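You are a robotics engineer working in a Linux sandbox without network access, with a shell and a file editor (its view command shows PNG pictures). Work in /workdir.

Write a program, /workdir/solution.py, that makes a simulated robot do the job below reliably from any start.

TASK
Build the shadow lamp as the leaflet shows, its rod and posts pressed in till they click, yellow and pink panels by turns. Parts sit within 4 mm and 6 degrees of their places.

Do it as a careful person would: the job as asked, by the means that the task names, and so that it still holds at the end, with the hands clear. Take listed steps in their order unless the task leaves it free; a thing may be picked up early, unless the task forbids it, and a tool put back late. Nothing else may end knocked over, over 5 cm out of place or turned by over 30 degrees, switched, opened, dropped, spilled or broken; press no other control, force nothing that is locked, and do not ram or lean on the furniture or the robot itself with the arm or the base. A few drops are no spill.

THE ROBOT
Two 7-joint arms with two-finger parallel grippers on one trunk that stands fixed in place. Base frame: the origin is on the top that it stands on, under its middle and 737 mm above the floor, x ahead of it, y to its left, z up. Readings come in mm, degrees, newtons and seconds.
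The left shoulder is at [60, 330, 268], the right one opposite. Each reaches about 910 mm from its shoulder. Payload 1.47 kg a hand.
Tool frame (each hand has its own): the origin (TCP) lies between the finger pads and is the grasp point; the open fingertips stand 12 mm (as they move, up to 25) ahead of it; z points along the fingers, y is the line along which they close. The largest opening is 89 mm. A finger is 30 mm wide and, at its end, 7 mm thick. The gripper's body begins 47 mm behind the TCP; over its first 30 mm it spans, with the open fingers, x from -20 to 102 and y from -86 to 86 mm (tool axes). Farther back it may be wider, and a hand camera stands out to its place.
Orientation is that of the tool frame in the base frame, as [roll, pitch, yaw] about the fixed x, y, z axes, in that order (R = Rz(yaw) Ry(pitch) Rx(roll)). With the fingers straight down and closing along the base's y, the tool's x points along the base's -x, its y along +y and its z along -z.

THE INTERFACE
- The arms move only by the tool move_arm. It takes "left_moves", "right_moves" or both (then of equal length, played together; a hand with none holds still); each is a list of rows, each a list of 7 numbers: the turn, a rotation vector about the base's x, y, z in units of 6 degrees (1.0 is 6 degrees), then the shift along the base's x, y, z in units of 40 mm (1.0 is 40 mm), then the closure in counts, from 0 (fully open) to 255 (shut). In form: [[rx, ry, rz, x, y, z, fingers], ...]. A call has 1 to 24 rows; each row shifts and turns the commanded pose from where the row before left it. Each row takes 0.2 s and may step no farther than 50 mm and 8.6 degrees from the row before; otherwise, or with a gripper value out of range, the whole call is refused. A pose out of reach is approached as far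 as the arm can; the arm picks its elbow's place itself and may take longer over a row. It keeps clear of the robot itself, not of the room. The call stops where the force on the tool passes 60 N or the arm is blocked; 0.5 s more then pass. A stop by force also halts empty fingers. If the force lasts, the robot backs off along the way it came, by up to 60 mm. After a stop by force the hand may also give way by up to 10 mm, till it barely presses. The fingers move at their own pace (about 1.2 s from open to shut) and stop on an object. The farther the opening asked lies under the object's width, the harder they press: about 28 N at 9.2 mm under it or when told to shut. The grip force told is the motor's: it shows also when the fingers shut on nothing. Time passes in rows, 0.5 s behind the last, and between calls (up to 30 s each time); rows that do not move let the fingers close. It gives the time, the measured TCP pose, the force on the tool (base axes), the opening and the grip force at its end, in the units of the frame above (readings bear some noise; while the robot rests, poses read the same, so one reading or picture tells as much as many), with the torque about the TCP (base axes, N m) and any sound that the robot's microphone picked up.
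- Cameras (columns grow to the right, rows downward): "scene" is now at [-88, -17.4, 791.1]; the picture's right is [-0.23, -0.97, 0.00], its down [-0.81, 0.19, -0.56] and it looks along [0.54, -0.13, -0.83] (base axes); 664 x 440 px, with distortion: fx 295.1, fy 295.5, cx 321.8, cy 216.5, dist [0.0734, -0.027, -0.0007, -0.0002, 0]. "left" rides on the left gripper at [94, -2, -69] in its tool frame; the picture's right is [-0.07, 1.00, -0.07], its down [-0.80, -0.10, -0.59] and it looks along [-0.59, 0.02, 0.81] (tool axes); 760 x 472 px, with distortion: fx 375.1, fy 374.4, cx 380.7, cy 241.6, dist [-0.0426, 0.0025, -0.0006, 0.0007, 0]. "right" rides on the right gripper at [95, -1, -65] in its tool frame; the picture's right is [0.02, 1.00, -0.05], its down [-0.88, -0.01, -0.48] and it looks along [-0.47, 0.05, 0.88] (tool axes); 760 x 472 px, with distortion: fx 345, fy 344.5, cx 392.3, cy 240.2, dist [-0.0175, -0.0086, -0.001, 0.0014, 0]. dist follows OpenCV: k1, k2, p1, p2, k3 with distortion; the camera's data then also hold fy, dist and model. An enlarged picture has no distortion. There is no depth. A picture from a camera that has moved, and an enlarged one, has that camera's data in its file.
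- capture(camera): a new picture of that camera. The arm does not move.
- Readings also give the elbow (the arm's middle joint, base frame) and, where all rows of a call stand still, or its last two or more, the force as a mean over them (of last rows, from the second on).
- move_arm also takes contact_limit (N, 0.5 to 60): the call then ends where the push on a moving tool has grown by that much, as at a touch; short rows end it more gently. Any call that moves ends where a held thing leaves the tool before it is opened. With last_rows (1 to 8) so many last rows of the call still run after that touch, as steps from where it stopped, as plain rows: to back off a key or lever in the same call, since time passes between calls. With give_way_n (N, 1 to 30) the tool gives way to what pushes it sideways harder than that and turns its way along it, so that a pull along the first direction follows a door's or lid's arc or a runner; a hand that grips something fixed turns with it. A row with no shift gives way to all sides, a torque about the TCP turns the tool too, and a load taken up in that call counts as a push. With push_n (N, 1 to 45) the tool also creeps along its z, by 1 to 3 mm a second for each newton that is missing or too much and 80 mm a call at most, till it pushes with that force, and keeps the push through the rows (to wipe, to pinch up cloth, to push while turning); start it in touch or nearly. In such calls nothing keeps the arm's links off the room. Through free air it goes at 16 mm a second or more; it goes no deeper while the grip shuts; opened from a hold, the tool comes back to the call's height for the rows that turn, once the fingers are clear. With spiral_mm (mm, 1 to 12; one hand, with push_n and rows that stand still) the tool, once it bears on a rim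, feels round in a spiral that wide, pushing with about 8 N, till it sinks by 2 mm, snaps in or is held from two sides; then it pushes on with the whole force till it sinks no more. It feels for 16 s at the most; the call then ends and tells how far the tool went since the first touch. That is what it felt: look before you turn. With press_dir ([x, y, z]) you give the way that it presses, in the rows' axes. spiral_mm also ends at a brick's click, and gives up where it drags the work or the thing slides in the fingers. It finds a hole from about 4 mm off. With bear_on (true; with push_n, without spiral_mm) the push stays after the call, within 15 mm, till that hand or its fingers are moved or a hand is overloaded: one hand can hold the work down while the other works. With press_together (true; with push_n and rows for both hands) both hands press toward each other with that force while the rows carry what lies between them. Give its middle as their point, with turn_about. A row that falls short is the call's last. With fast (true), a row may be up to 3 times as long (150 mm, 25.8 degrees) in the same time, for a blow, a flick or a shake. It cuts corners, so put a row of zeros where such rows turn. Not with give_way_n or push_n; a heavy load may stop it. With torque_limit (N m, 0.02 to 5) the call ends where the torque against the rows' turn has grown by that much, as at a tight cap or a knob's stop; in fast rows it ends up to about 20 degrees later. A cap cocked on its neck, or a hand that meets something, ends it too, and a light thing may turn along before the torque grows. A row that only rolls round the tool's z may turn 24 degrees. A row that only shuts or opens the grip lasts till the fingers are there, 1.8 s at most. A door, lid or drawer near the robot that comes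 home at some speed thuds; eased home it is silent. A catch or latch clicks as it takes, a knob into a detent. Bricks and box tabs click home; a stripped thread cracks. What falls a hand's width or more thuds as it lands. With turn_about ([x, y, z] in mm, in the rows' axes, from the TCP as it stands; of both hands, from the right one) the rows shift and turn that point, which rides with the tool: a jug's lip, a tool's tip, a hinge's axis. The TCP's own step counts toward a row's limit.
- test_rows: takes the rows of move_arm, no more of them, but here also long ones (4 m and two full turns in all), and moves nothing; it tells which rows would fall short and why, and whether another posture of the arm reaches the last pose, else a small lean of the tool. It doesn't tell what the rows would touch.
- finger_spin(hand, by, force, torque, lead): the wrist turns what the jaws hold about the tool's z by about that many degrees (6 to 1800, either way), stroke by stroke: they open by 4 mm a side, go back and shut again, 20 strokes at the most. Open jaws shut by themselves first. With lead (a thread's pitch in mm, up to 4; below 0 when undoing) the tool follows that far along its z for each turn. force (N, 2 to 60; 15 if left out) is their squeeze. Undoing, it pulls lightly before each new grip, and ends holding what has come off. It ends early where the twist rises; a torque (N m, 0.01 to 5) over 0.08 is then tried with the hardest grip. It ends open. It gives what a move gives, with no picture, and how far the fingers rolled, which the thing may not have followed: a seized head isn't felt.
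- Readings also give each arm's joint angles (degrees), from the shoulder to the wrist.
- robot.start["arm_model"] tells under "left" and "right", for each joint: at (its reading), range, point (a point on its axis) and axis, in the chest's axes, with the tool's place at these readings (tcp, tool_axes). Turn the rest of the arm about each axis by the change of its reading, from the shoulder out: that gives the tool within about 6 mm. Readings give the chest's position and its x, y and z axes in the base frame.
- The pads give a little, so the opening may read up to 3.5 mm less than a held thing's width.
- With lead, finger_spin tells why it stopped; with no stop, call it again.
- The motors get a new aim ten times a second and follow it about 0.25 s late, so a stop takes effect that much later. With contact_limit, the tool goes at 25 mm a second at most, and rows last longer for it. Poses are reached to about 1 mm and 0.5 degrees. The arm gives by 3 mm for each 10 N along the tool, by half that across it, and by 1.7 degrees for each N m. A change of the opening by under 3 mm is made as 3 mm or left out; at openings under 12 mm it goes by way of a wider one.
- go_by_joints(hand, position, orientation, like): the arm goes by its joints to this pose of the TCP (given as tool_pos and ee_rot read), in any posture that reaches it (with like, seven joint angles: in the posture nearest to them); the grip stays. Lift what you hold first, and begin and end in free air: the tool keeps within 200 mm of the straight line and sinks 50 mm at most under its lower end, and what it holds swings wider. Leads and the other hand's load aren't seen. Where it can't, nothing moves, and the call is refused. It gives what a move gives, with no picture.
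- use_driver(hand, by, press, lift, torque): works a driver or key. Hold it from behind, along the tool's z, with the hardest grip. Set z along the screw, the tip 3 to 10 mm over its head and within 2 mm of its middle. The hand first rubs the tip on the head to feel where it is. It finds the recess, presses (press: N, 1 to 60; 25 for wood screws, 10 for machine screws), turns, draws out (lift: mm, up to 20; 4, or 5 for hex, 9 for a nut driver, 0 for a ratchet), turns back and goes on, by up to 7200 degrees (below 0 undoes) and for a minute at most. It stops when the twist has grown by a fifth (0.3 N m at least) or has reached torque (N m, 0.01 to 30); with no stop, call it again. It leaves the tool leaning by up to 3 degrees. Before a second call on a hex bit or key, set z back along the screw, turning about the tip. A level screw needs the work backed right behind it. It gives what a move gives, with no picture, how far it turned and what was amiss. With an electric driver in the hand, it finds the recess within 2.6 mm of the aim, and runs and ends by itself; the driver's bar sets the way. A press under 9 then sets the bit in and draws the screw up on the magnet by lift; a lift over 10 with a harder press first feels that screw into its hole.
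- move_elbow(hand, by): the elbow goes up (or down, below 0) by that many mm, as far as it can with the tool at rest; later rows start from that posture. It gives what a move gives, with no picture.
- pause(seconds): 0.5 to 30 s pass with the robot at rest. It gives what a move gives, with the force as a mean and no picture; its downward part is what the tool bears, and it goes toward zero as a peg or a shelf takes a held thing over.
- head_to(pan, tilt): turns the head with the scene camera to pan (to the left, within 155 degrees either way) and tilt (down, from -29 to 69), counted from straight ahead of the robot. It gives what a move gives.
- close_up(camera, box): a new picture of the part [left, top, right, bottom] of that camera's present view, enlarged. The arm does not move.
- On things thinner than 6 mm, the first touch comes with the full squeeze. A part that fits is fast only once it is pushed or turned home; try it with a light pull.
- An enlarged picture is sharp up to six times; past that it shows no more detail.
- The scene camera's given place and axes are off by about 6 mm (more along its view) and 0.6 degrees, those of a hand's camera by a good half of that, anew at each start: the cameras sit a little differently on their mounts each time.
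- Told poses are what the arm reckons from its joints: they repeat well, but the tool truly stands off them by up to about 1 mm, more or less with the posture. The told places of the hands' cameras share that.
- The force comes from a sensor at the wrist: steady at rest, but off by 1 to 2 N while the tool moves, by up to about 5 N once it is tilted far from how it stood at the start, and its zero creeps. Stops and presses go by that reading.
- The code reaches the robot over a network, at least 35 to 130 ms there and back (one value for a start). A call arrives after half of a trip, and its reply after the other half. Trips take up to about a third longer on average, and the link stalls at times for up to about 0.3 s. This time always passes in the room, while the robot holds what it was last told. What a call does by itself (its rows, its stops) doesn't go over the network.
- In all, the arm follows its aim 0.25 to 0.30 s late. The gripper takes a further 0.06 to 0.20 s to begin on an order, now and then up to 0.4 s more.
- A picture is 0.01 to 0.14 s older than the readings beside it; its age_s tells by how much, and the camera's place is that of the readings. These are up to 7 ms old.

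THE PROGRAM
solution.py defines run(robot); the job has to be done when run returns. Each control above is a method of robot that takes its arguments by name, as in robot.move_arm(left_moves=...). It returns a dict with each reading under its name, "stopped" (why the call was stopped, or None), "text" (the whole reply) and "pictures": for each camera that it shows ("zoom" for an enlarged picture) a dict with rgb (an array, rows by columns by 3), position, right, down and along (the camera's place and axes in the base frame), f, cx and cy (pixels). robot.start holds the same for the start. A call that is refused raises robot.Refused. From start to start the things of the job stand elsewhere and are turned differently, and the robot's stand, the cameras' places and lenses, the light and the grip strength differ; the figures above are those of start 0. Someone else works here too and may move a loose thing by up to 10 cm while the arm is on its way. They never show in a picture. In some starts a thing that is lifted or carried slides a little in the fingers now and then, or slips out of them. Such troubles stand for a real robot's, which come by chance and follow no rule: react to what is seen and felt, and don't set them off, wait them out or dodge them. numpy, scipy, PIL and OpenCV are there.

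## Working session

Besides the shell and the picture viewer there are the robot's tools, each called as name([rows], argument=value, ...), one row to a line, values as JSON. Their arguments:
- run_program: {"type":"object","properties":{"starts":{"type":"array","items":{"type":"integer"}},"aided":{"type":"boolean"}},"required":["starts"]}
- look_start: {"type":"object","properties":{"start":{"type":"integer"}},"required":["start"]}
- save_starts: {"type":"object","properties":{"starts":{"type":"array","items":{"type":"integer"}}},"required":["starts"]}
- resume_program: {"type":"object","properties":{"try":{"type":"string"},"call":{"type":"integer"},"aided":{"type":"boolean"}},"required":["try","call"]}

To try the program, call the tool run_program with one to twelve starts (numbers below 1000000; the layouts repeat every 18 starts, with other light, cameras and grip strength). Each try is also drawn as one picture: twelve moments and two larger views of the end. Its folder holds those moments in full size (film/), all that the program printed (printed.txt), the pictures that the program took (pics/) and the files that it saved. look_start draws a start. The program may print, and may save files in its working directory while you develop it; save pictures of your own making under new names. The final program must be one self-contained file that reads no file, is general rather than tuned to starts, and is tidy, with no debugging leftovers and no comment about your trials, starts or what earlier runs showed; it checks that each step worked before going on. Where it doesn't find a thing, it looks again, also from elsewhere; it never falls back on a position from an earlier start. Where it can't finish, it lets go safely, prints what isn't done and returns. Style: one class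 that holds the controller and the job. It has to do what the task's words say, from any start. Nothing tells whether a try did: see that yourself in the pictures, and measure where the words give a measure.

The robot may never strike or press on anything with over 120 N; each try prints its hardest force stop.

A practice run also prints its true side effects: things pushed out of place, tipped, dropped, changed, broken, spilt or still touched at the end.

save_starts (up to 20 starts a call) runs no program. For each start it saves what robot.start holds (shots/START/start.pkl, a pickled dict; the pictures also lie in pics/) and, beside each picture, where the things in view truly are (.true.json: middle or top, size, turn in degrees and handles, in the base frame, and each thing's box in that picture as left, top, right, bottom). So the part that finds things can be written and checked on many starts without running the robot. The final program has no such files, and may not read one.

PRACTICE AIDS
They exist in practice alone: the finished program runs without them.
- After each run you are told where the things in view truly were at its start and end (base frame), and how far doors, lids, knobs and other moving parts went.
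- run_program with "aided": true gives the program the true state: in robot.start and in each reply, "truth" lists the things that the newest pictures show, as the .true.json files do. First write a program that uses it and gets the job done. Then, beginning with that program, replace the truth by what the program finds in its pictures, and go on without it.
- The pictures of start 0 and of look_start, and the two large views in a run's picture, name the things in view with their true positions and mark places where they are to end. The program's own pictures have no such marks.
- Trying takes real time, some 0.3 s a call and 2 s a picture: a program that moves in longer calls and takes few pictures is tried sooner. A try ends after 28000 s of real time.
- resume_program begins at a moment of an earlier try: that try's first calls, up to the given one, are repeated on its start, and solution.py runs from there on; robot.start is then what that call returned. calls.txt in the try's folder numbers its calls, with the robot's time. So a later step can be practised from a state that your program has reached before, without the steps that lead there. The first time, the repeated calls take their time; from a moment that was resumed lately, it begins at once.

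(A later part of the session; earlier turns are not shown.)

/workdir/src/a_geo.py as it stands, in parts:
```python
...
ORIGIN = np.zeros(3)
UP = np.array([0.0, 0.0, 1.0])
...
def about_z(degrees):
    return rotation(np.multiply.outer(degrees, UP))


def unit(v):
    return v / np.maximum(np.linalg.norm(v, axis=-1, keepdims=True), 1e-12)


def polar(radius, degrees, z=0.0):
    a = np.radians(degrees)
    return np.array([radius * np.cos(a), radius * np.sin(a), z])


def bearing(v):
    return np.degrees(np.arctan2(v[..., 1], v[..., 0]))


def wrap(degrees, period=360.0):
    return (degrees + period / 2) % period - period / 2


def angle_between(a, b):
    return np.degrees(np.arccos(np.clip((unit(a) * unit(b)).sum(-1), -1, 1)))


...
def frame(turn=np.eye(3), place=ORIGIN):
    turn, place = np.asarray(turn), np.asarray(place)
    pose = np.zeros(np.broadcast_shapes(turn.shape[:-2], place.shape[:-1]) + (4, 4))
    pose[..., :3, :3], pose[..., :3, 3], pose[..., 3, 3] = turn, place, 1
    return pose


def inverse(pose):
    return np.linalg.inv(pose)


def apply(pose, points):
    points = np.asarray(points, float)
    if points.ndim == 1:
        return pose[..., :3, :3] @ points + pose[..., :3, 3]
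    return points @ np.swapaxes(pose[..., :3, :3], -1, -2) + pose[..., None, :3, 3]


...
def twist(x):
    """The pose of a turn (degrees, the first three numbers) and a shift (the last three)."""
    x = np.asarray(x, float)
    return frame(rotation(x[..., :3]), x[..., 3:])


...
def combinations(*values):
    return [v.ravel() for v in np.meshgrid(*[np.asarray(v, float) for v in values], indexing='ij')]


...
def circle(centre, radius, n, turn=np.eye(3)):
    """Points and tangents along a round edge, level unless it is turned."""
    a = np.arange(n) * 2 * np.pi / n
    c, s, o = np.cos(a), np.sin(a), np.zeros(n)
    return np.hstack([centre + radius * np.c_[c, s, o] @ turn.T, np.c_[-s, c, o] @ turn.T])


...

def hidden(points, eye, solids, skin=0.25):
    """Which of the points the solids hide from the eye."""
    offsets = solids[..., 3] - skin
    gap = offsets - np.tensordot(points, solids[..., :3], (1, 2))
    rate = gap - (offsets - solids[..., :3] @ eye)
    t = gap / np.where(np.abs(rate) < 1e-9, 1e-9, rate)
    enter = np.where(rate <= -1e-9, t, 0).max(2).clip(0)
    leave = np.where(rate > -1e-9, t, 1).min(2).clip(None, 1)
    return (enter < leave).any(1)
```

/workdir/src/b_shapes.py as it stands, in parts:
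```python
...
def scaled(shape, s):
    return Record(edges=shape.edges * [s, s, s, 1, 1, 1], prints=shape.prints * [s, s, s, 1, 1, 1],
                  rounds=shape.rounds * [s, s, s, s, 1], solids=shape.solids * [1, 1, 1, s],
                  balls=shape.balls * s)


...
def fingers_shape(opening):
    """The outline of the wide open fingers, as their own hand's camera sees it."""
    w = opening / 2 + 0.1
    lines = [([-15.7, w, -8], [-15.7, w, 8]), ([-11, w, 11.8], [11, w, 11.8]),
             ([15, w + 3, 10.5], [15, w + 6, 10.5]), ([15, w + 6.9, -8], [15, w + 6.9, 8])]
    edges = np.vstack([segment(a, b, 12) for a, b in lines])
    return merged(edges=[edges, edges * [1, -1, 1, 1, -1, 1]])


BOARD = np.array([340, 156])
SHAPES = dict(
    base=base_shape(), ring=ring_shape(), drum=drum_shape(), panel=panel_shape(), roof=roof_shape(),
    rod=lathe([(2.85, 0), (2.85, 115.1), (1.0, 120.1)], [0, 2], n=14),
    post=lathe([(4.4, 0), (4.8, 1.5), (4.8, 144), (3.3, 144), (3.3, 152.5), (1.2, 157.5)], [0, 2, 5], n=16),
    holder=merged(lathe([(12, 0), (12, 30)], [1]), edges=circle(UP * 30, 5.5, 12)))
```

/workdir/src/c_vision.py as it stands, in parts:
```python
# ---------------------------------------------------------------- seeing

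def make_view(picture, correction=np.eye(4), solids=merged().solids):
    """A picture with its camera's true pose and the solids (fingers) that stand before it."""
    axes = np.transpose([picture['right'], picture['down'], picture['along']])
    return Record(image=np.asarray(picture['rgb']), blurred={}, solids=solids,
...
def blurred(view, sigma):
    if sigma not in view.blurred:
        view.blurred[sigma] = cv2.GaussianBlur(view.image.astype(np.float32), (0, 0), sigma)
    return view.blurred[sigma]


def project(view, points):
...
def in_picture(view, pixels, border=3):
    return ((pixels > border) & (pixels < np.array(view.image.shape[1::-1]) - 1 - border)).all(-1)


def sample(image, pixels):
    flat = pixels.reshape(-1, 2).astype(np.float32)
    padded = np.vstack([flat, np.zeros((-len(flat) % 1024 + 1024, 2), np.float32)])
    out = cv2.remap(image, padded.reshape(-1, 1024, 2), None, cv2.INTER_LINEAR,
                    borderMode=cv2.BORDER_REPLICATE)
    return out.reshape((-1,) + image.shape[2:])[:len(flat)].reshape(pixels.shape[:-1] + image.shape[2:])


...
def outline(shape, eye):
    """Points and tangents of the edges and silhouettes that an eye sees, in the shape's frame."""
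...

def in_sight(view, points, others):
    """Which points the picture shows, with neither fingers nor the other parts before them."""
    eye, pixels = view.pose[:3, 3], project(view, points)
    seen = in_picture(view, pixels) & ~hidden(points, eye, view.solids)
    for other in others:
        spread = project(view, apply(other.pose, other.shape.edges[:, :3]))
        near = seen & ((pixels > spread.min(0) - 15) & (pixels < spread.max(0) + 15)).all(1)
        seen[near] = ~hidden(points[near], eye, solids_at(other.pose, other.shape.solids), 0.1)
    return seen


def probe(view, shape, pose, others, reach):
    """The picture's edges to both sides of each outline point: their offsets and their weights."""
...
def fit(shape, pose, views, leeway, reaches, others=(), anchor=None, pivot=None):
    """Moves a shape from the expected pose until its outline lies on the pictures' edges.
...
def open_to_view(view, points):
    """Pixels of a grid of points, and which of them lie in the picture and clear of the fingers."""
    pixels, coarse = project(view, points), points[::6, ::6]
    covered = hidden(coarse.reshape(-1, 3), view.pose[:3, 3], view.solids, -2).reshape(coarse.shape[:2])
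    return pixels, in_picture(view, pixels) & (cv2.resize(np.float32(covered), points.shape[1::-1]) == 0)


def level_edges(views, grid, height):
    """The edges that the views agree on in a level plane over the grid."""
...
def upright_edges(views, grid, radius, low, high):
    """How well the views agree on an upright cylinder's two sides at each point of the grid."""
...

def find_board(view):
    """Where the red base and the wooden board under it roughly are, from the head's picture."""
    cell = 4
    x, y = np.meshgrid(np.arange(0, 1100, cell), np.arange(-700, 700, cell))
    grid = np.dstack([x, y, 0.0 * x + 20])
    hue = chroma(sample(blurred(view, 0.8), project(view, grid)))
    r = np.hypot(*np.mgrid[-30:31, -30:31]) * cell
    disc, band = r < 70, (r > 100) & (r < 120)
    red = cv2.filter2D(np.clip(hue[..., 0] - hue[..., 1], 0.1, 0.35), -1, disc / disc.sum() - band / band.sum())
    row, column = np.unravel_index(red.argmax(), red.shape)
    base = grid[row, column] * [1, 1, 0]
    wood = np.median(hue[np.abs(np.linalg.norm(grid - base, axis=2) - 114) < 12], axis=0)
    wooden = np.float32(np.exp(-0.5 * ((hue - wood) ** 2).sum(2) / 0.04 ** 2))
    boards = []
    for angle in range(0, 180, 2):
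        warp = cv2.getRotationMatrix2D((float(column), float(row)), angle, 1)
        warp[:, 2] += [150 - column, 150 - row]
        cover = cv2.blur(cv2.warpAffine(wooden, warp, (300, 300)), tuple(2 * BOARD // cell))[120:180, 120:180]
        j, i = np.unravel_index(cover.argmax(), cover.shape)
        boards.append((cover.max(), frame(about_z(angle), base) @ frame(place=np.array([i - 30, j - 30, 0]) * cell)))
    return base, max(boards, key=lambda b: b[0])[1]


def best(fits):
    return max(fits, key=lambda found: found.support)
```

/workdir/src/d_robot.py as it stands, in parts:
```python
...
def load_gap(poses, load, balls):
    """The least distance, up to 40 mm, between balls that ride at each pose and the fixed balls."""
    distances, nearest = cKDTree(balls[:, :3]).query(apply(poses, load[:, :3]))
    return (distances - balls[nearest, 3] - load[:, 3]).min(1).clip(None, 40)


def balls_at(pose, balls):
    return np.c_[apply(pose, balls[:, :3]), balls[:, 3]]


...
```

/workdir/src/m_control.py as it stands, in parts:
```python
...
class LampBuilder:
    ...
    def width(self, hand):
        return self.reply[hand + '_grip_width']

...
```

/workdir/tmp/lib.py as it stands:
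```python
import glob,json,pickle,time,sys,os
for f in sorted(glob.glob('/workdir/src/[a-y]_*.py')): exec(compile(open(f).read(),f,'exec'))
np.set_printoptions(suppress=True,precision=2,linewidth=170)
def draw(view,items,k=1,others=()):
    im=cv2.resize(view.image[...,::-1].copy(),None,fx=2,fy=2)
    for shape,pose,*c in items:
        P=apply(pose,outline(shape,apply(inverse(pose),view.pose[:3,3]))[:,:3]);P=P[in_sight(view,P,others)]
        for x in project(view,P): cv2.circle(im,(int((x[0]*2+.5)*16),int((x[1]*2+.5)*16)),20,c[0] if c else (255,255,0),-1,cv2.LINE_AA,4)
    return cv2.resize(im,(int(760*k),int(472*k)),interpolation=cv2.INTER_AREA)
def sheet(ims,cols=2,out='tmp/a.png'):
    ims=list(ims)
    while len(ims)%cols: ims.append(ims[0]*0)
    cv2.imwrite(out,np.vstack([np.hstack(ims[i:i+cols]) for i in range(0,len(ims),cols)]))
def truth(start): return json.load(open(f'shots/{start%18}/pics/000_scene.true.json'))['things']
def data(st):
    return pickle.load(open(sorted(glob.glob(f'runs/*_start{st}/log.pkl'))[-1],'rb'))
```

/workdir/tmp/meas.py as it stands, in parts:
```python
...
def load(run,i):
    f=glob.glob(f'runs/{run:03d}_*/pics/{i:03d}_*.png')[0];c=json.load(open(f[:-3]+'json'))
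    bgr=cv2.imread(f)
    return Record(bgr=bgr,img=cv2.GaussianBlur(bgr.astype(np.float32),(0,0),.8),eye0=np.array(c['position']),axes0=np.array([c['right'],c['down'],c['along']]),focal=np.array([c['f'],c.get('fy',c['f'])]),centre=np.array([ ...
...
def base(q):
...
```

View /workdir/tmp/a.png

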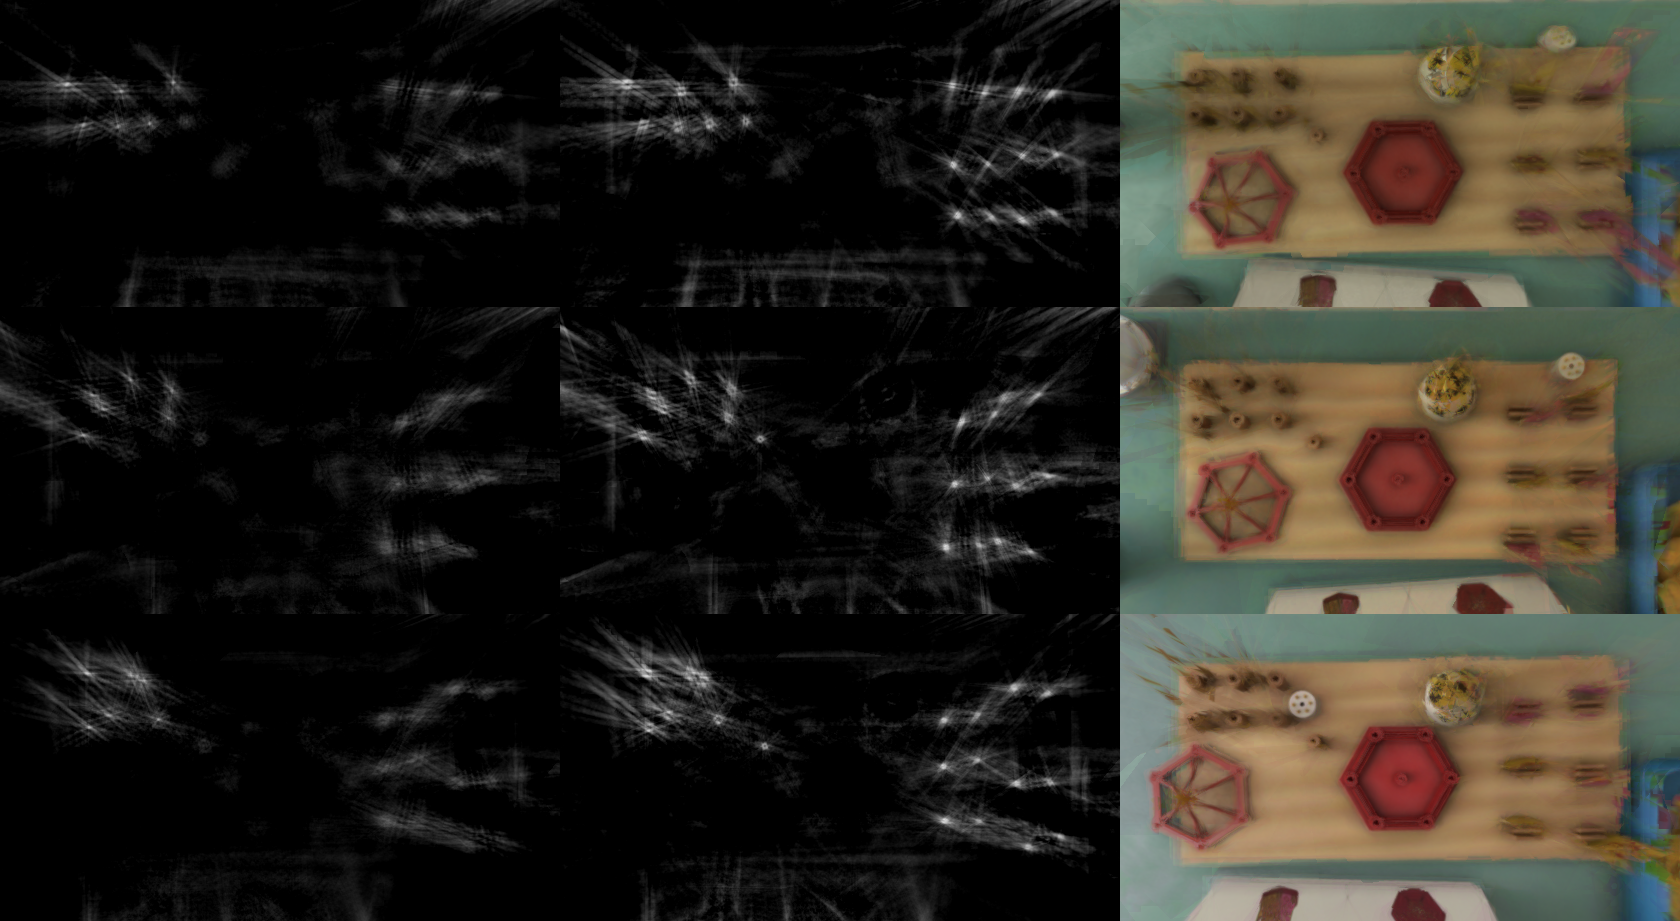

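```bash
cd /workdir && sed -i 's|w = opening / 2 + 0.1$|w = opening / 2 + 0.35|' src/b_shapes.py && python - <<'EOF'
s=open('src/c_vision.py').read()
i=s.index("def find_board")
s=s[:i]+'''def top_view(views, grid):
    """The colours that most views see at the grid's points."""
    layers = []
    for view in views:
        pixels, seen = open_to_view(view, grid)
        layers.append(np.where(seen[..., None], sample(blurred(view, 0.8), pixels), np.inf))
    layers = np.sort(layers, axis=0)
    middle = np.take_along_axis(layers, np.isfinite(layers).sum(0, keepdims=True) // 2, axis=0)[0]
    return np.float32(np.nan_to_num(middle, posinf=0))


def stamped(score, offsets, weights):
    """The weighted mean of a map over offsets (mm) from each of its cells."""
    cells = np.round(offsets[:, :2] / CELL).astype(int)
    half = np.abs(cells).max()
    kernel = np.zeros((2 * half + 1, 2 * half + 1), np.float32)
    np.add.at(kernel, (half + cells[:, 1], half + cells[:, 0]), np.divide(weights, len(cells)))
    return cv2.filter2D(score, -1, kernel, borderType=cv2.BORDER_CONSTANT)


def matched(field, edges, pose):
    """How well level edges at a pose fit an edge field, when shifted to each of its cells."""
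    offsets, angles = apply(pose, edges[:, :3]), 2 * np.radians(bearing(edges[:, 3:] @ pose[:3, :3].T))
    return stamped(field[..., 0], offsets, np.cos(angles)) + stamped(field[..., 1], offsets, np.sin(angles))


def peaks(board, grid, poses, maps, count):
    """Poses at the highest peaks of the maps, of which there is one for each pose on the board."""
    maps = np.array(maps)
    top = maps.max(0)
    rows, columns = np.nonzero(top >= cv2.dilate(top, np.ones((5, 5))))
    order = np.argsort(-top[rows, columns])[:count]
    return [frame(board[:3, :3], grid[r, c]) @ poses[maps[:, r, c].argmax()]
            for r, c in zip(rows[order], columns[order])]


def standing_guesses(kind, shape, size, views, board, grid):
    """Likely poses of the parts of one kind that stand upright on the board."""
    if kind in ('post', 'rod'):
        radius, top = (4.8, 140) if kind == 'post' else (2.85, 113)
        return peaks(board, grid, [np.eye(4)], [upright_edges(views, grid, radius * size, 40, top * size)], 26)
    height, symmetry, count = dict(base=(23.2, 60, 3), roof=(7.2, 60, 4), drum=(68, 1, 3), ring=(15.4, 1, 3),
                                   holder=(30, 1, 14), panel=(136.5, 180, 24))[kind]
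    field = level_edges(views, grid, height * size)
    edges = shape.edges[np.abs(shape.edges[:, 2] - height * size) < 2.5]
    poses = frame(about_z(np.arange(0, symmetry, 3)))
    maps = [matched(field, edges, pose) for pose in poses]
    if kind == 'panel':
        sides = upright_edges(views, grid, 0, 25, 130 * size)
        for score, pose in zip(maps, poses):
            a, b = (stamped(sides, apply(pose, [[x * size, 0, 0]]), 1) for x in (-26, 26))
            score += np.minimum(a, b) + (a + b) / 2
    return peaks(board, grid, poses, maps, count)


def ring_guesses(colours, board, grid):
    """Poses, level and leaning, at the white spots of a top view."""
    white = colours.min(2)
    score = stamped(white, circle(ORIGIN, 12, 40), 1) - stamped(white, circle(ORIGIN, 32, 80), 1)
    leans = [twist([*polar(20, a), 0, 0, -5]) for a in range(0, 360, 90)] + [frame(place=-BOARD_THICKNESS * UP)]
    return [pose @ lean for pose in peaks(board, grid, [np.eye(4)], [cv2.blur(score, (7, 7))], 4)
            for lean in [np.eye(4)] + leans]


def pinkness(panel, views, others):
    """Blue's share against green's on a panel's paper."""
    spots = np.transpose(combinations([-19, 19], [-2.2, 2.2], range(30, 125, 10)))
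    colours = [sample(view.image, project(view, points[in_sight(view, points, others)]))
               for view in views for points in [apply(panel.pose, spots)]
               if abs(unit(apply(inverse(panel.pose), view.pose[:3, 3]))[1]) > 0.15]
    colours = np.vstack(colours + [[100, 100, 70]]) + 1.0
    return np.median(colours[:, 2] / colours[:, 1])


def overlap(a, b):
    return load_gap(a.pose[None], a.shape.balls * [1, 1, 1, 0], balls_at(b.pose, b.shape.balls))[0] < 3


'''+s[i:]
s=s.replace("# ---------------------------------------------------------------- seeing\n","# ---------------------------------------------------------------- seeing\n\nCELL = 1.5\n\n")
open('src/c_vision.py','w').write(s)
s=open('src/b_shapes.py').read()
s=s.replace("BOARD = np.array([340, 156])\n","BOARD = np.array([340, 156])\nBOARD_THICKNESS = 12\n")
open('src/b_shapes.py','w').write(s)
EOF
cat > tmp/t6.py <<'EOF'
exec(open('tmp/lib.py').read())
for st in map(int,sys.argv[1:]):
    L=data(st);V=L['V'];s=L['size'];c=1.5;board=L['board']
    x,y=np.meshgrid(np.arange(-420,420,c),np.arange(-230,230,c));grid=apply(board,np.dstack([x,y,0*x]));T=truth(st)
    for kind in ('base','roof','drum','ring','panel','post','rod','holder'):
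        t0=time.time();sh=scaled(SHAPES[kind],s);G=standing_guesses(kind,sh,s,V,board,grid)
        if kind=='ring': G+=ring_guesses(top_view(V,grid+UP*10),board,grid)
        t1=time.time();R=[fit(sh,g,V,[6,6,.1,3,3,3] if kind=='ring' else [.3,.3,3,2,2,.4],([4,3] if kind=='ring' else [])+[2,1.2,.6]) for g in G];o=[]
        for i in np.argsort([-r.support for r in R])[:14 if kind in('panel','post','holder') else 7]:
            r=R[i];cen=apply(r.pose,sh.balls[:,:3].max(0)*UP/2);d=[np.linalg.norm((cen-t['centre'])[:2]) for t in T];j=np.argmin(d)
            o.append(f"{r.support:.2f}/{i}"+((f"*{j}:{d[j]:.1f}" if kind in T[j]['name'] else f"({T[j]['name'][-4:]})") if d[j]<8 else ''))
        print(st,kind,f'{t1-t0:.0f}+{time.time()-t1:.0f}s',' '.join(o))
EOF
python tmp/t6.py 6 13 23 > tmp/o1.txt & python tmp/t6.py 0 1 12; wait; cat tmp/o1.txt
```

```text
0 base 1+7s 0.67/0 0.30/1 0.28/2
0 roof 2+3s 0.65/0*8:0.7 0.37/1 0.32/2 0.30/3
0 drum 1+1s 0.73/0*1:0.3 0.24/2 0.23/1
0 ring 2+10s 0.56/0*0:0.6 0.41/2*0:2.5 0.25/7 0.25/1 0.20/6 0.20/3 0.20/5
0 panel 7+4s 0.68/3*3:0.9 0.68/5*6:0.3 0.67/2*2:0.3 0.61/4*5:0.8 0.61/0*4:0.7 0.60/1*7:0.2 0.43/6 0.40/23 0.40/7 0.36/13 0.36/16 0.35/9 0.34/10 0.32/8
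0 post 3+7s 0.59/0*13:0.8 0.59/1*12:0.8 0.53/2*10:0.7 0.50/5*15:1.0 0.50/3*11:1.1 0.48/7*14:0.6 0.41/11 0.40/8 0.39/9 0.39/10 0.38/25 0.38/13 0.37/16 0.37/12
0 rod 3+1s 0.53/0*9:0.1 0.52/5 0.52/10 0.51/4 0.49/2 0.49/3 0.47/9
0 holder 0+1s 0.61/2 0.55/1 0.53/3 0.51/8 0.48/7 0.38/0 0.35/4 0.34/5 0.32/6 0.31/12 0.23/10 0.20/9 0.20/13 0.18/11
1 base 1+4s 0.71/0 0.29/1 0.29/2
1 roof 1+3s 0.66/0*8:1.5 0.37/3 0.36/2 0.35/1
1 drum 1+0s 0.75/0*1:0.8 0.23/1 0.22/2
1 ring 2+21s 0.77/0*0:0.9 0.45/1*0:1.3 0.27/2 0.19/26 0.18/7 0.18/18 0.18/19
1 panel 8+4s 0.71/5*2:1.0 0.70/0*7:0.5 0.68/2*3:0.3 0.68/1*6:0.2 0.67/3*4:0.8 0.64/4*5:0.4 0.39/7 0.37/8 0.36/12 0.36/17 0.35/13 0.35/10 0.35/15 0.35/11
1 post 4+6s 0.59/1*12:1.4 0.58/3*13:1.1 0.58/2*11:0.7 0.57/5*15:1.1 0.56/0*10:1.5 0.50/4*14:1.7 0.45/11 0.44/6 0.42/21 0.40/8*12:7.8 0.40/12 0.40/19 0.39/25 0.39/17
1 rod 5+6s 0.62/0*9:0.9 0.53/3 0.51/7 0.50/2 0.50/5 0.50/9 0.47/4
1 holder 1+2s 0.59/3 0.54/1 0.52/5 0.49/2 0.39/0 0.35/10 0.35/12 0.34/7 0.34/8 0.33/11(ring) 0.27/13 0.26/9 0.24/6 0.23/4
12 base 1+12s 0.70/0 0.31/2 0.30/1
12 roof 1+3s 0.67/0*8:1.3 0.38/1 0.36/3 0.32/2
12 drum 1+3s 0.74/0*1:0.8 0.25/2 0.24/1
12 ring 2+30s 0.58/0*0:0.7 0.46/1*0:2.8 0.45/2*0:2.7 0.23/25 0.22/20 0.22/7 0.20/4
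12 panel 5+7s 0.68/0*2:1.9 0.68/1*7:1.9 0.67/3*4:1.4 0.66/5*3:1.2 0.63/2*6:2.3 0.61/4*5:1.8 0.42/6 0.39/9 0.38/10 0.38/16 0.38/8 0.38/7 0.36/23 0.35/12
12 post 5+7s 0.62/1*13:0.9 0.59/0*10:0.5 0.57/3*11:0.4 0.53/4*14:1.0 0.51/2*12:1.0 0.48/6*15:0.7 0.41/8 0.41/17*12:7.0 0.41/5 0.41/14 0.39/20 0.39/23 0.39/7 0.39/16
12 rod 3+1s 0.59/0*9:0.5 0.54/2 0.53/5 0.53/3 0.49/9 0.48/13 0.48/6
12 holder 0+1s 0.58/2 0.56/3 0.52/0 0.48/8 0.46/7(post) 0.45/11(post) 0.39/1 0.37/5 0.35/12 0.35/6 0.34/9 0.32/10 0.24/13 0.22/4
6 base 2+7s 0.65/0 0.32/1 0.28/2
6 roof 1+1s 0.64/0*8:1.1 0.35/2 0.34/3 0.33/1
6 drum 1+1s 0.70/0*1:1.4 0.23/1 0.23/2
6 ring 2+12s 0.42/0*0:1.4 0.29/2 0.28/1 0.22/13 0.20/16 0.19/9 0.19/20
6 panel 7+6s 0.66/0*7:1.0 0.65/1*3:1.4 0.64/3*4:1.4 0.64/2*2:1.3 0.62/5*5:1.0 0.61/4*6:1.4 0.39/11 0.39/7 0.38/6 0.36/14 0.36/10 0.36/12 0.35/17 0.35/19
6 post 4+5s 0.61/0*10:1.1 0.61/3*11:0.3 0.58/1*12:1.3 0.54/4*15:0.9 0.54/2*13:1.2 0.52/5*14:1.5 0.44/8 0.43/6 0.39/19 0.39/7 0.39/12 0.38/24 0.38/15 0.38/9
6 rod 5+4s 0.61/0*9:1.2 0.50/7 0.49/2 0.49/3 0.46/9(post) 0.45/8 0.45/14
6 holder 1+2s 0.52/11 0.51/3 0.46/6 0.43/2 0.38/0 0.35/1 0.34/4 0.33/13 0.32/7 0.28/12 0.28/9 0.26/10 0.25/5 0.21/8
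13 base 1+10s 0.73/0 0.34/2 0.31/1
13 roof 1+6s 0.70/0*8:0.6 0.44/1 0.37/3 0.33/2
13 drum 1+1s 0.78/0*1:1.5 0.25/1 0.24/2
13 ring 2+9s 0.55/0*0:0.4 0.27/2 0.26/1 0.22/17 0.21/15 0.21/18 0.21/6
13 panel 7+4s 0.69/0*4:1.0 0.69/1*7:0.6 0.67/3*3:0.6 0.66/4*6:0.4 0.63/5*2:1.4 0.63/2*5:1.5 0.44/20*3:7.8 0.41/8 0.41/9 0.39/7 0.39/18 0.38/6 0.38/11 0.38/22
13 post 3+3s 0.66/0*13:1.7 0.62/2*10:1.3 0.61/3*11:1.3 0.59/1*14:1.6 0.58/4*12:1.6 0.55/6*15:0.9 0.45/5 0.42/15 0.42/16 0.42/7 0.41/9 0.41/14 0.40/13 0.39/18
13 rod 2+5s 0.59/1*9:1.1 0.56/2 0.55/0 0.52/4 0.50/3 0.50/19 0.50/8
13 holder 1+2s 0.72/0 0.60/2 0.51/7 0.48/3 0.43/1 0.40/12 0.40/4 0.39/6 0.39/5 0.35/8 0.35/9 0.31/13 0.24/10 0.21/11
23 base 1+10s 0.71/0 0.34/1 0.29/2
23 roof 2+2s 0.69/0*8:0.7 0.39/1 0.35/3 0.35/2
23 drum 1+1s 0.74/0*1:0.8 0.23/1 0.21/2
23 ring 2+31s 0.71/0*0:0.5 0.45/1*0:5.8 0.37/2*0:4.5 0.22/20 0.21/25 0.20/16 0.20/26
23 panel 7+2s 0.71/3*2:0.7 0.71/1*4:0.5 0.69/0*7:0.7 0.68/2*6:1.0 0.67/5*3:0.5 0.65/4*5:0.3 0.36/7 0.36/10 0.36/9 0.36/20 0.35/17(post) 0.35/13 0.35/16 0.34/21
23 post 3+4s 0.67/0*10:0.8 0.60/4*12:0.8 0.59/1*13:0.5 0.56/2*11:0.6 0.54/3*14:0.8 0.52/5*15:0.5 0.47/8 0.44/6 0.43/9 0.42/7 0.42/13*13:7.8 0.40/15 0.39/16 0.38/20
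23 rod 4+7s 0.58/1*9:0.6 0.55/2 0.53/3 0.51/4 0.49/9 0.49/6 0.49/5
23 holder 1+3s 0.48/2 0.47/4 0.44/0 0.43/5 0.39/7 0.38/10 0.37/6 0.36/1 0.33/11 0.33/9 0.33/8 0.31/3 0.30/13 0.28/12
```

```bash
cd /workdir && python - <<'EOF'
s=open('src/c_vision.py').read()
i=s.index("def ring_guesses");j=s.index("def pinkness")
s=s[:i]+'''def ring_guesses(level_guesses, colours, board, grid):
    """Poses on the board, on its edge and beside it, at the guesses and at the top view's white spots."""
    white = cv2.blur(colours.min(2), (15, 15))
    around = np.uint8(np.abs(np.hypot(*np.mgrid[-24:25, -24:25]) - 23) < 1)
    spots = peaks(board, grid, [np.eye(4)], [white - cv2.dilate(white, around)], 2)
    leans = [twist([*polar(20, a), 0, 0, -5]) for a in range(0, 360, 90)]
    return [pose @ lean for pose in level_guesses + spots
            for lean in [np.eye(4), frame(place=-BOARD_THICKNESS * UP)] + leans]


def nearest_views(views, point, count):
    views = [view for view in views if in_picture(view, project(view, point))] or views
    return sorted(views, key=lambda view: np.linalg.norm(view.pose[:3, 3] - point))[:count]


'''+s[j:]
s=s.replace("ring=(15.4, 1, 3)","ring=(15.4, 1, 2)").replace("base=(23.2, 60, 3), roof=(7.2, 60, 4)","base=(23.2, 60, 2), roof=(7.2, 60, 3)")
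open('src/c_vision.py','w').write(s)
s=open('src/a_geo.py').read()
i=s.index("def hidden")
s=s[:i]+'''def hidden(points, eye, solids, skin=0.25):
    """Which of the points the solids hide from the eye."""
    rays, covered = np.float32(points - eye).T, np.zeros(len(points), bool)
    for solid in solids:
        room = np.float32(solid[:, 3] - skin - solid[:, :3] @ eye)
        closing = np.float32(solid[:, :3]) @ rays / np.copysign(np.abs(room) + 1e-6, room)[:, None]
        enter, leave = closing[room < 0].min(0, initial=np.inf), closing[room >= 0].max(0, initial=1)
        covered |= enter > leave
    return covered


'''
open('src/a_geo.py','w').write(s)
EOF
cat > src/n_survey.py <<'EOF'
    def find_parts(self, views):
        """Finds the base and all that is still loose in the views."""
        x, y = np.meshgrid(np.arange(-430, 430, CELL), np.arange(-240, 240, CELL))
        grid = apply(self.board, np.dstack([x, y, 0 * x]))
        colours = top_view(views, grid + UP * 10)
        if not len(self.leaflet):
            self.find_leaflet(colours)
        self.loose, self.holders = [], []
        for kind, (count, least) in KIT.items():
            shape, found = self.shapes[kind], []
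            count -= sum(part.kind == kind for part in self.built)
            if not count:
                continue
            guesses = standing_guesses(kind, shape, self.size, views, self.board, grid)
            leeway, reaches = [0.1, 0.1, 3, 2, 2, 0.3], [2, 1.2, 0.6]
            if kind == 'ring':
                guesses = ring_guesses(guesses, colours, self.board, grid)
                leeway, reaches = [6, 6, 0.1, 4, 4, 3], [4, 3] + reaches
            for guess in guesses:
                if kind == 'base' or self.is_free(Record(shape=shape, pose=guess)):
                    found.append(fit(shape, guess, nearest_views(views, guess[:3, 3] + UP * 50, 9), leeway, reaches))
            for part in sorted(found, key=lambda part: -part.support):
                part.kind, part.shape, part.failures = kind, shape, []
                if count and part.support > least and (kind == 'base' or self.is_free(part)):
                    count -= 1
                    if kind == 'base':
                        self.set_base(part.pose)
                    else:
                        (self.holders if kind == 'holder' else self.loose).append(part)
        for part in self.loose:
            part.name = part.kind
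            if part.kind == 'panel':
                part.name = 'pink panel' if pinkness(part, views, self.others(part)) > 0.7 else 'yellow panel'

    def find_leaflet(self, colours):
        """The leaflet leans away from that long side of the board beyond which there is most paper."""
        paper = np.percentile(colours.min(2) ** 2 / (colours.max(2) + 1), 75, axis=1)
        side = 1 if paper[-30:].mean() > paper[:30].mean() else -1
        x, z = combinations(range(-300, 301, 20), range(0, 261, 20))
        y = side * (BOARD[1] + 5 + 0.5 * z)
        self.leaflet = balls_at(self.board, np.c_[x, y, z, np.full(len(x), 18)])

    def is_free(self, part):
        return (np.linalg.norm((part.pose - self.base.pose)[:2, 3]) > 80
                and not any(overlap(part, other) for other in self.loose + self.holders
                            if np.linalg.norm((part.pose - other.pose)[:3, 3]) < 200
                            and (other.kind == 'holder') == (part.shape is self.shapes['holder'])))

    def others(self, part):
        return [other for other in self.loose + self.built if other is not part]

    def set_base(self, pose):
        """Takes a new pose of the base, with its corners counted as before; what is built goes along."""
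        turned = bearing(pose[:3, 0]) - bearing(self.base.pose[:3, 0])
        self.base.pose = pose @ frame(about_z(wrap(turned, 60) - turned))
        for part in self.built:
            part.pose = self.base.pose @ part.seat

EOF
cat >> src/b_shapes.py <<'EOF'
# How many there are of each kind, and how much of its outline must show for one to count as found.
KIT = dict(base=(1, 0.45), roof=(1, 0.48), drum=(1, 0.45), ring=(1, 0.4), panel=(6, 0.48), post=(6, 0.42),
           rod=(1, 0.42), holder=(7, 0.36))


EOF
cat >> tmp/lib.py <<'EOF'
def offline(st):
    L=data(st);b=LampBuilder(Record(start=pickle.load(open(f'shots/{st%18}/start.pkl','rb'))))
    b.size=L['size'];b.board=L['board'];b.shapes={k:scaled(s,b.size) for k,s in SHAPES.items()};b.base=Record(kind='base',shape=b.shapes['base'],pose=L['base'])
    return b,L['V']
EOF
python - <<'EOF'
s=open('/workdir/tmp/lib.py').read()
s=s.replace("for f in sorted(glob.glob('/workdir/src/[a-y]_*.py')): exec(compile(open(f).read(),f,'exec'))","os.environ['OPENBLAS_NUM_THREADS']='1'\n_s=''.join(open(f).read() for f in sorted(glob.glob('/workdir/src/[a-y]_*.py')));open('/workdir/tmp/all.py','w').write(_s);exec(compile(_s,'/workdir/tmp/all.py','exec'))")
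open('/workdir/tmp/lib.py','w').write(s)
EOF
cat > tmp/t7.py <<'EOF'
exec(open('tmp/lib.py').read())
for k in KIT:
    if k not in('base','holder'): KIT[k]=(KIT[k][0]+1,.1)
for st in map(int,sys.argv[1:]):
    b,V=offline(st);T=truth(st);t0=time.time();b.find_parts(V);o=[]
    for r in b.loose:
        cen=apply(r.pose,r.shape.edges[:,:3].max(0)*UP/2);d=[np.linalg.norm(cen-t['centre']) for t in T];j=np.argmin(d);tl=angle_between(r.pose[:3,2],UP)
        ok=all(w in T[j]['name'] for w in r.name.split()) and d[j]<5
        o.append(f"{r.name[:2]}{r.support*100:.0f}"+(f":{d[j]:.1f}" if ok else '!X')+(f'T{tl:.0f}' if tl>1 else '')+(f'c{pinkness(r,V,b.others(r)):.1f}' if r.kind=='panel' else ''))
    print(st,f'{time.time()-t0:.0f}s',' '.join(o),'H',len(b.holders),'leaf',np.sign(apply(inverse(b.board),b.leaflet[0,:3])[1]))
EOF
python tmp/t7.py 6 13 23 > tmp/o1.txt & python tmp/t7.py 0 1 12; wait; cat tmp/o1.txt
```

```text
0 12s ro65:0.8 dr74:0.7 ri55:3.0T1 ri23!XT28 pi70:1.0c1.1 ye70:0.3c0.3 ye69:0.5c0.3 pi62:1.0c1.2 ye61:0.9c0.4 pi61:0.5c1.0 ye36!Xc0.7 po59:0.9 po59:1.3 po53:1.0 po50:1.0 po49:1.2 po47:0.5 po46!X ro53:0.4 ro36!X H 5 leaf 1.0
1 13s ro68:1.3 dr76:2.3 ri78:4.0T2 pi72:1.1c1.1 ye72:1.2c0.3 pi69:0.8c1.0 ye68:0.7c0.3 ye66:1.1c0.3 pi66:0.9c1.0 ye39!Xc0.6 po58:1.2 po58:1.2 po58:1.7 po50:1.8 po44!X po41!X po38!X ro62:0.9 ro39!X H 5 leaf 1.0
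12 12s ro68:1.2 dr76:1.3 ri60:2.9T19 ri19!XT15 pi72:1.5c1.1 ye69:2.0c0.4 ye69:1.5c0.4 pi69:2.2c1.1 ye64:2.5c0.4 pi63:2.0c1.0 pi41!Xc0.9 po62:0.9 po57:0.8 po52:0.9 po50:1.0 po49:0.7 po40!X po39!X ro59:0.8 ro29!X H 7 leaf 1.0
6 13s ro65:2.3 dr72:1.9 ri42:4.7T22 ri30!XT16 pi67:1.8c1.2 ye67:2.1c0.3 ye66:1.9c0.3 pi65:2.0c1.1 pi64:1.7c1.1 ye63:1.9c0.4 ye37!Xc0.5 po61:1.8 po60:1.3 po54:2.2 po52:1.4 po44!X po43!X po40!X ro61:2.2 ro38!X H 6 leaf 1.0
13 12s ro69:0.8 dr79:1.6 ri55:1.8T2 ri27!XT45 pi71:0.7c0.9 ye71:0.7c0.3 pi70:0.6c0.9 ye67:0.4c0.3 pi64:1.5c0.9 ye63:1.3c0.3 pi40!Xc0.8 po65:2.0 po60:1.6 po59:1.3 po58:1.6 po53:1.9 po53:1.3 po42!X ro57:1.3 ro44!X H 4 leaf 1.0
23 13s ro69:0.6 dr78:0.7 dr23!X ri71:2.6T4 ye73:0.7c0.4 pi70:0.9c1.2 ye70:0.5c0.3 pi70:0.6c1.2 ye69:1.2c0.3 pi65:0.3c1.2 pi36!Xc0.7 po62:1.0 po60:0.5 po55:0.6 po54:0.7 po52:0.8 po43!X po41!X ro57:0.6 ro34!X H 5 leaf 1.0
```

```bash
cd /workdir && python - <<'EOF'
s=open('src/c_vision.py').read()
s=s.replace('''def in_sight(view, points, others):''','''def in_sight(view, points, others, skin=0.1):''').replace("other.shape.solids), 0.1)","other.shape.solids), skin)")
s=s.replace('''        seen[near] = ~hidden(points[near]''','''        if near.any():
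            seen[near] = ~hidden(points[near]''')
i=s.index("def overlap");j=s.index("def find_board")
s=s[:i]+'''def own_support(part, views, others):
    """How much of a part's outline shows where no other part can account for the edges."""
    votes = [np.zeros(40)]
    for view in nearest_views(views, part.pose[:3, 3] + UP * 50, 10):
        p = probe(view, part.shape, part.pose, (), 0.6)
        if p:
            alone = in_sight(view, 3 * p.points - 2 * view.pose[:3, 3], others, -1.5)
            votes.append((p.weights * np.exp(-0.5 * (p.offsets / p.width[:, None]) ** 2)).sum(1)[alone])
    votes = np.concatenate(votes)
    return np.mean(votes / (votes + 0.12))


def overlap(a, b):
    upper = a.shape.balls[a.shape.balls[:, 2] >= np.median(a.shape.balls[:, 2])]
    return load_gap(a.pose[None], upper, balls_at(b.pose, b.shape.balls))[0] < (2 if a.kind in STICKS else -4)


'''+s[j:]
s=s.replace("if kind in ('post', 'rod'):","if kind in STICKS:")
open('src/c_vision.py','w').write(s)
s=open('src/b_shapes.py').read()
s=s.replace("BOARD_THICKNESS = 12\n","BOARD_THICKNESS = 12\nSTICKS = ('rod', 'post')\n")
open('src/b_shapes.py','w').write(s)
s=open('src/n_survey.py').read()
i=s.index("        for kind, (count, least)");j=s.index("        for part in self.loose:\n            part.name")
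s=s[:i]+'''        for kind, (count, least) in KIT.items():
            count -= sum(part.kind == kind for part in self.built)
            found = self.candidates(kind, views, grid, colours) if count else []
            for _ in range(count):
                found = [part for part in found if self.is_free(part)][:10]
                for part in found:
                    part.support = own_support(part, views, self.loose)
                if not found or best(found).support < least:
                    break
                if kind == 'base':
                    self.set_base(best(found).pose)
                else:
                    (self.holders if kind == 'holder' else self.loose).append(best(found))
'''+s[j:]
i=s.index("    def find_leaflet")
s=s[:i]+'''    def candidates(self, kind, views, grid, colours):
        shape, leeway, reaches = self.shapes[kind], [0.1, 0.1, 3, 2, 2, 0.3], [2, 1.2, 0.6]
        guesses = standing_guesses(kind, shape, self.size, views, self.board, grid)
        if kind == 'ring':
            guesses = ring_guesses(guesses, colours, self.board, grid)
            leeway, reaches = [6, 6, 0.1, 4, 4, 3], [4, 3] + reaches
        parts = [Record(kind=kind, shape=shape, pose=pose, failures=[]) for pose in guesses]
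        parts = [part for part in parts if self.is_free(part)]
        for part in parts:
            found = fit(shape, part.pose, nearest_views(views, part.pose[:3, 3] + UP * 50, 9), leeway, reaches)
            part.pose, part.support = found.pose, found.support
        return sorted(parts, key=lambda part: -part.support)

'''+s[i:]
i=s.index("    def is_free");j=s.index("    def others")
s=s[:i]+'''    def is_free(self, part):
        """Whether a supposed part stands clear of the base and of those that are already found."""
        known = self.holders if part.kind == 'holder' else self.loose
        return part.kind == 'base' or (np.linalg.norm((part.pose - self.base.pose)[:2, 3]) > 80
                                       and not any(overlap(part, other) for other in known))

'''+s[j:]
open('src/n_survey.py','w').write(s)
EOF
python tmp/t7.py 6 13 23 > tmp/o1.txt & python tmp/t7.py 0 1 12; wait; cat tmp/o1.txt
```

```text
0 14s ro63:0.8 dr71:0.7 ri52:2.9T2 pi66:1.0c1.1 ye64:0.3c0.3 ye64:0.5c0.3 pi61:1.0c1.2 pi59:0.5c1.0 ye59:0.9c0.4 ye30!Xc0.7 po54:1.3 po50:1.0 po47:1.2 po45:0.5 po21!X po15!X ro48:0.4 ro21!X H 1 leaf 1.0
1 15s ro66:1.3 dr72:2.3 ri74:4.0T2 ye65:1.2c0.3 pi64:1.1c1.1 pi64:0.8c1.0 ye63:0.7c0.3 pi62:0.9c1.0 ye61:1.1c0.3 ye34!Xc0.5 po55:1.2 po54:1.7 po54:1.4 po53:0.9 ro56:0.9 ro26!X H 1 leaf 1.0
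12 15s ro64:1.2 dr72:1.3 ri55:2.9T19 pi66:1.5c1.1 pi63:2.2c1.1 ye63:1.5c0.4 ye62:2.0c0.4 ye60:2.5c0.4 pi55:2.0c1.0 pi38!Xc0.9 po51:0.8 po49:0.9 po46:1.0 po41:0.7 po23!X po22!X po12!X ro54:0.8 ro16!X H 3 leaf 1.0
6 15s ro62:2.3 dr68:1.9 ri39:4.7T22 pi63:1.8c1.2 ye63:2.1c0.3 ye62:1.9c0.3 pi62:2.0c1.1 pi61:1.7c1.1 ye59:1.9c0.4 ye32!Xc0.6 po58:1.8 po53:1.3 po52:1.7 po50:2.2 po47:1.8 H 1 leaf 1.0
13 14s ro64:0.8 dr73:1.6 ri49:1.8T2 ri24!XT45 pi64:0.6c0.9 ye63:0.7c0.3 pi62:0.7c0.9 ye60:1.3c0.3 ye59:0.4c0.3 pi57:1.5c0.9 pi35!Xc0.8 po48:1.3 po45:1.3 po45:1.9 po45:1.6 po25!X po19!X ro51:1.3 H 3 leaf 1.0
23 15s ro66:0.6 dr74:0.7 dr20!X ri67:2.6T4 ye69:0.7c0.4 ye68:1.2c0.3 ye65:0.5c0.3 pi64:0.6c1.2 pi65:0.9c1.2 pi61:0.3c1.2 pi31!Xc0.7 po54:0.5 po53:1.0 po50:0.6 po46:0.8 po43:0.7 po16!X po12!X ro53:0.6 ro17!X H 1 leaf 1.0
```

```bash
cd /workdir && python - <<'EOF'
s=open('src/n_survey.py').read()
s=s.replace("if self.is_free(part)][:10]","if self.is_free(part)]")
s=s.replace('''        return sorted(parts, key=lambda part: -part.support)
''','''        parts.sort(key=lambda part: -part.support)
        return [part for i, part in enumerate(parts)
                if all(np.linalg.norm(part.pose - better.pose) > 2 for better in parts[:i])]
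''')
open('src/n_survey.py','w').write(s)
s=open('src/b_shapes.py').read()
i=s.index("KIT = ")
s=s[:i]+'''KIT = dict(base=(1, 0.42), roof=(1, 0.46), drum=(1, 0.42), ring=(1, 0.32), panel=(6, 0.46), post=(6, 0.32),
           rod=(1, 0.34), holder=(7, 0.26))


'''
open('src/b_shapes.py','w').write(s)
EOF
python tmp/t7.py 6 13 23 > tmp/o1.txt & python tmp/t7.py 0 1 12; wait; cat tmp/o1.txt
cat > tmp/t8.py <<'EOF'
exec(open('tmp/lib.py').read())
b,V=offline(6);b.find_parts(V);r=[p for p in b.loose if p.kind=='ring'][0];ims=[]
def crop(v,items,P,h):
    u=project(v,P);x,y=np.clip(u-h,0,np.array([760,472])-2*h).astype(int);k=300/2/h
    im=cv2.resize(v.image[y:y+2*h,x:x+2*h,::-1].copy(),(300,300),interpolation=cv2.INTER_CUBIC)
    for p in items:
        for q in project(v,apply(p.pose,outline(p.shape,apply(inverse(p.pose),v.pose[:3,3]))[:,:3])): cv2.circle(im,tuple(((q-[x,y]+.5)*k).astype(int).tolist()),1,(255,255,0),-1)
    return im
ims=[crop(v,[r],r.pose[:3,3],35) for v in nearest_views(V,r.pose[:3,3],6)]
P=np.mean([h.pose[:3,3] for h in b.holders],0);ims+=[crop(v,b.holders,P,100) for v in nearest_views(V,P,6)]
sheet(ims,6)
EOF
python tmp/t8.py
```

```text
0 16s ro63:0.8 dr71:0.7 ri52:3.0T1 ri22!XT14 pi66:1.0c1.1 ye64:0.3c0.3 ye64:0.5c0.3 pi61:1.0c1.2 pi59:0.5c1.0 ye59:0.9c0.4 pi30!Xc0.9 po54:0.9 po47:1.0 po49:0.5 po45:1.2 po26!X po24!X po19!X ro48:0.4 H 5 leaf 1.0
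1 15s ro66:1.3 dr72:2.3 ri74:4.0T2 ye65:1.2c0.3 pi64:1.1c1.1 pi64:0.8c1.0 ye63:0.7c0.3 pi62:0.9c1.0 ye61:1.1c0.3 ye34!Xc0.5 po55:1.2 po54:1.7 po54:1.4 po53:0.9 po14!X po11!X ro56:0.9 H 5 leaf 1.0
12 16s ro64:1.2 dr72:1.3 ri55:2.9T19 ri15!XT16 pi66:1.5c1.1 pi63:2.2c1.1 ye63:1.5c0.4 ye62:2.0c0.4 ye60:2.5c0.4 pi55:2.0c1.0 pi38!Xc0.9 po51:0.8 po49:0.9 po46:1.0 po41:0.7 po23!X po22!X po12!X ro54:0.8 ro16!X H 7 leaf 1.0
6 17s ro62:2.3 dr68:1.9 ri39:4.7T22 ri27!XT8 pi63:1.8c1.2 ye63:2.1c0.3 ye62:1.9c0.3 pi62:2.0c1.1 pi61:1.7c1.1 ye59:1.9c0.4 ye33!Xc0.6 po58:1.8 po53:1.3 po52:1.7 po50:2.2 po48:1.8 po11!X H 6 leaf 1.0
13 15s ro64:0.8 dr73:1.6 ri49:1.8T2 ri24!XT45 pi64:0.6c0.9 ye63:0.7c0.3 pi62:0.7c0.9 ye60:1.3c0.3 ye59:0.4c0.3 pi57:1.5c0.9 pi35!Xc0.8 po48:1.3 po45:1.3 po45:1.9 po45:1.6 po25!X po19!X po17!X ro51:1.3 H 3 leaf 1.0
23 16s ro66:0.6 dr74:0.7 dr20!X ri67:2.6T4 ye69:0.7c0.4 ye68:1.2c0.3 ye65:0.5c0.3 pi64:0.6c1.2 pi65:0.9c1.2 pi61:0.3c1.2 pi31!Xc0.7 po54:0.5 po53:1.0 po50:0.6 po46:0.8 po43:0.7 po16!X po13!X ro53:0.6 ro15!X H 4 leaf 1.0
```

```bash
cd /workdir && cat > tmp/t9.py <<'EOF'
exec(open('tmp/lib.py').read())
st=int(sys.argv[1]);b,V=offline(st);T=truth(st)
x, y = np.meshgrid(np.arange(-430, 430, CELL), np.arange(-240, 240, CELL));grid = apply(b.board, np.dstack([x, y, 0 * x]))
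C=b.candidates('post',V,grid,None);b.find_parts(V)
for r in C[:14]:
    d=[np.linalg.norm((r.pose[:3,3]-t['centre'])[:2]) for t in T];j=np.argmin(d)
    print(j,round(d[j],1),round(r.support,2),round(own_support(r,V,[]),2),round(own_support(r,V,[p for p in b.loose if p.kind not in STICKS]),2),[o.kind for o in b.loose if overlap(r,o)])
EOF
python tmp/t9.py 0
```

```text
12 0.7 0.59 0.54 0.54 ['post']
13 0.8 0.59 0.55 0.55 ['post']
10 0.6 0.53 0.49 0.49 ['post']
15 0.8 0.5 0.47 0.47 ['post']
11 1.3 0.49 0.46 0.46 ['post']
14 0.4 0.47 0.44 0.44 ['post']
13 9.4 0.46 0.28 0.28 ['post']
13 12.0 0.41 0.23 0.23 []
7 19.2 0.4 0.32 0.18 ['panel']
12 11.6 0.4 0.29 0.29 []
11 8.5 0.38 0.27 0.27 ['post']
4 17.1 0.37 0.29 0.14 ['panel']
7 30.2 0.36 0.28 0.15 ['panel']
7 18.3 0.36 0.3 0.17 ['panel']
```

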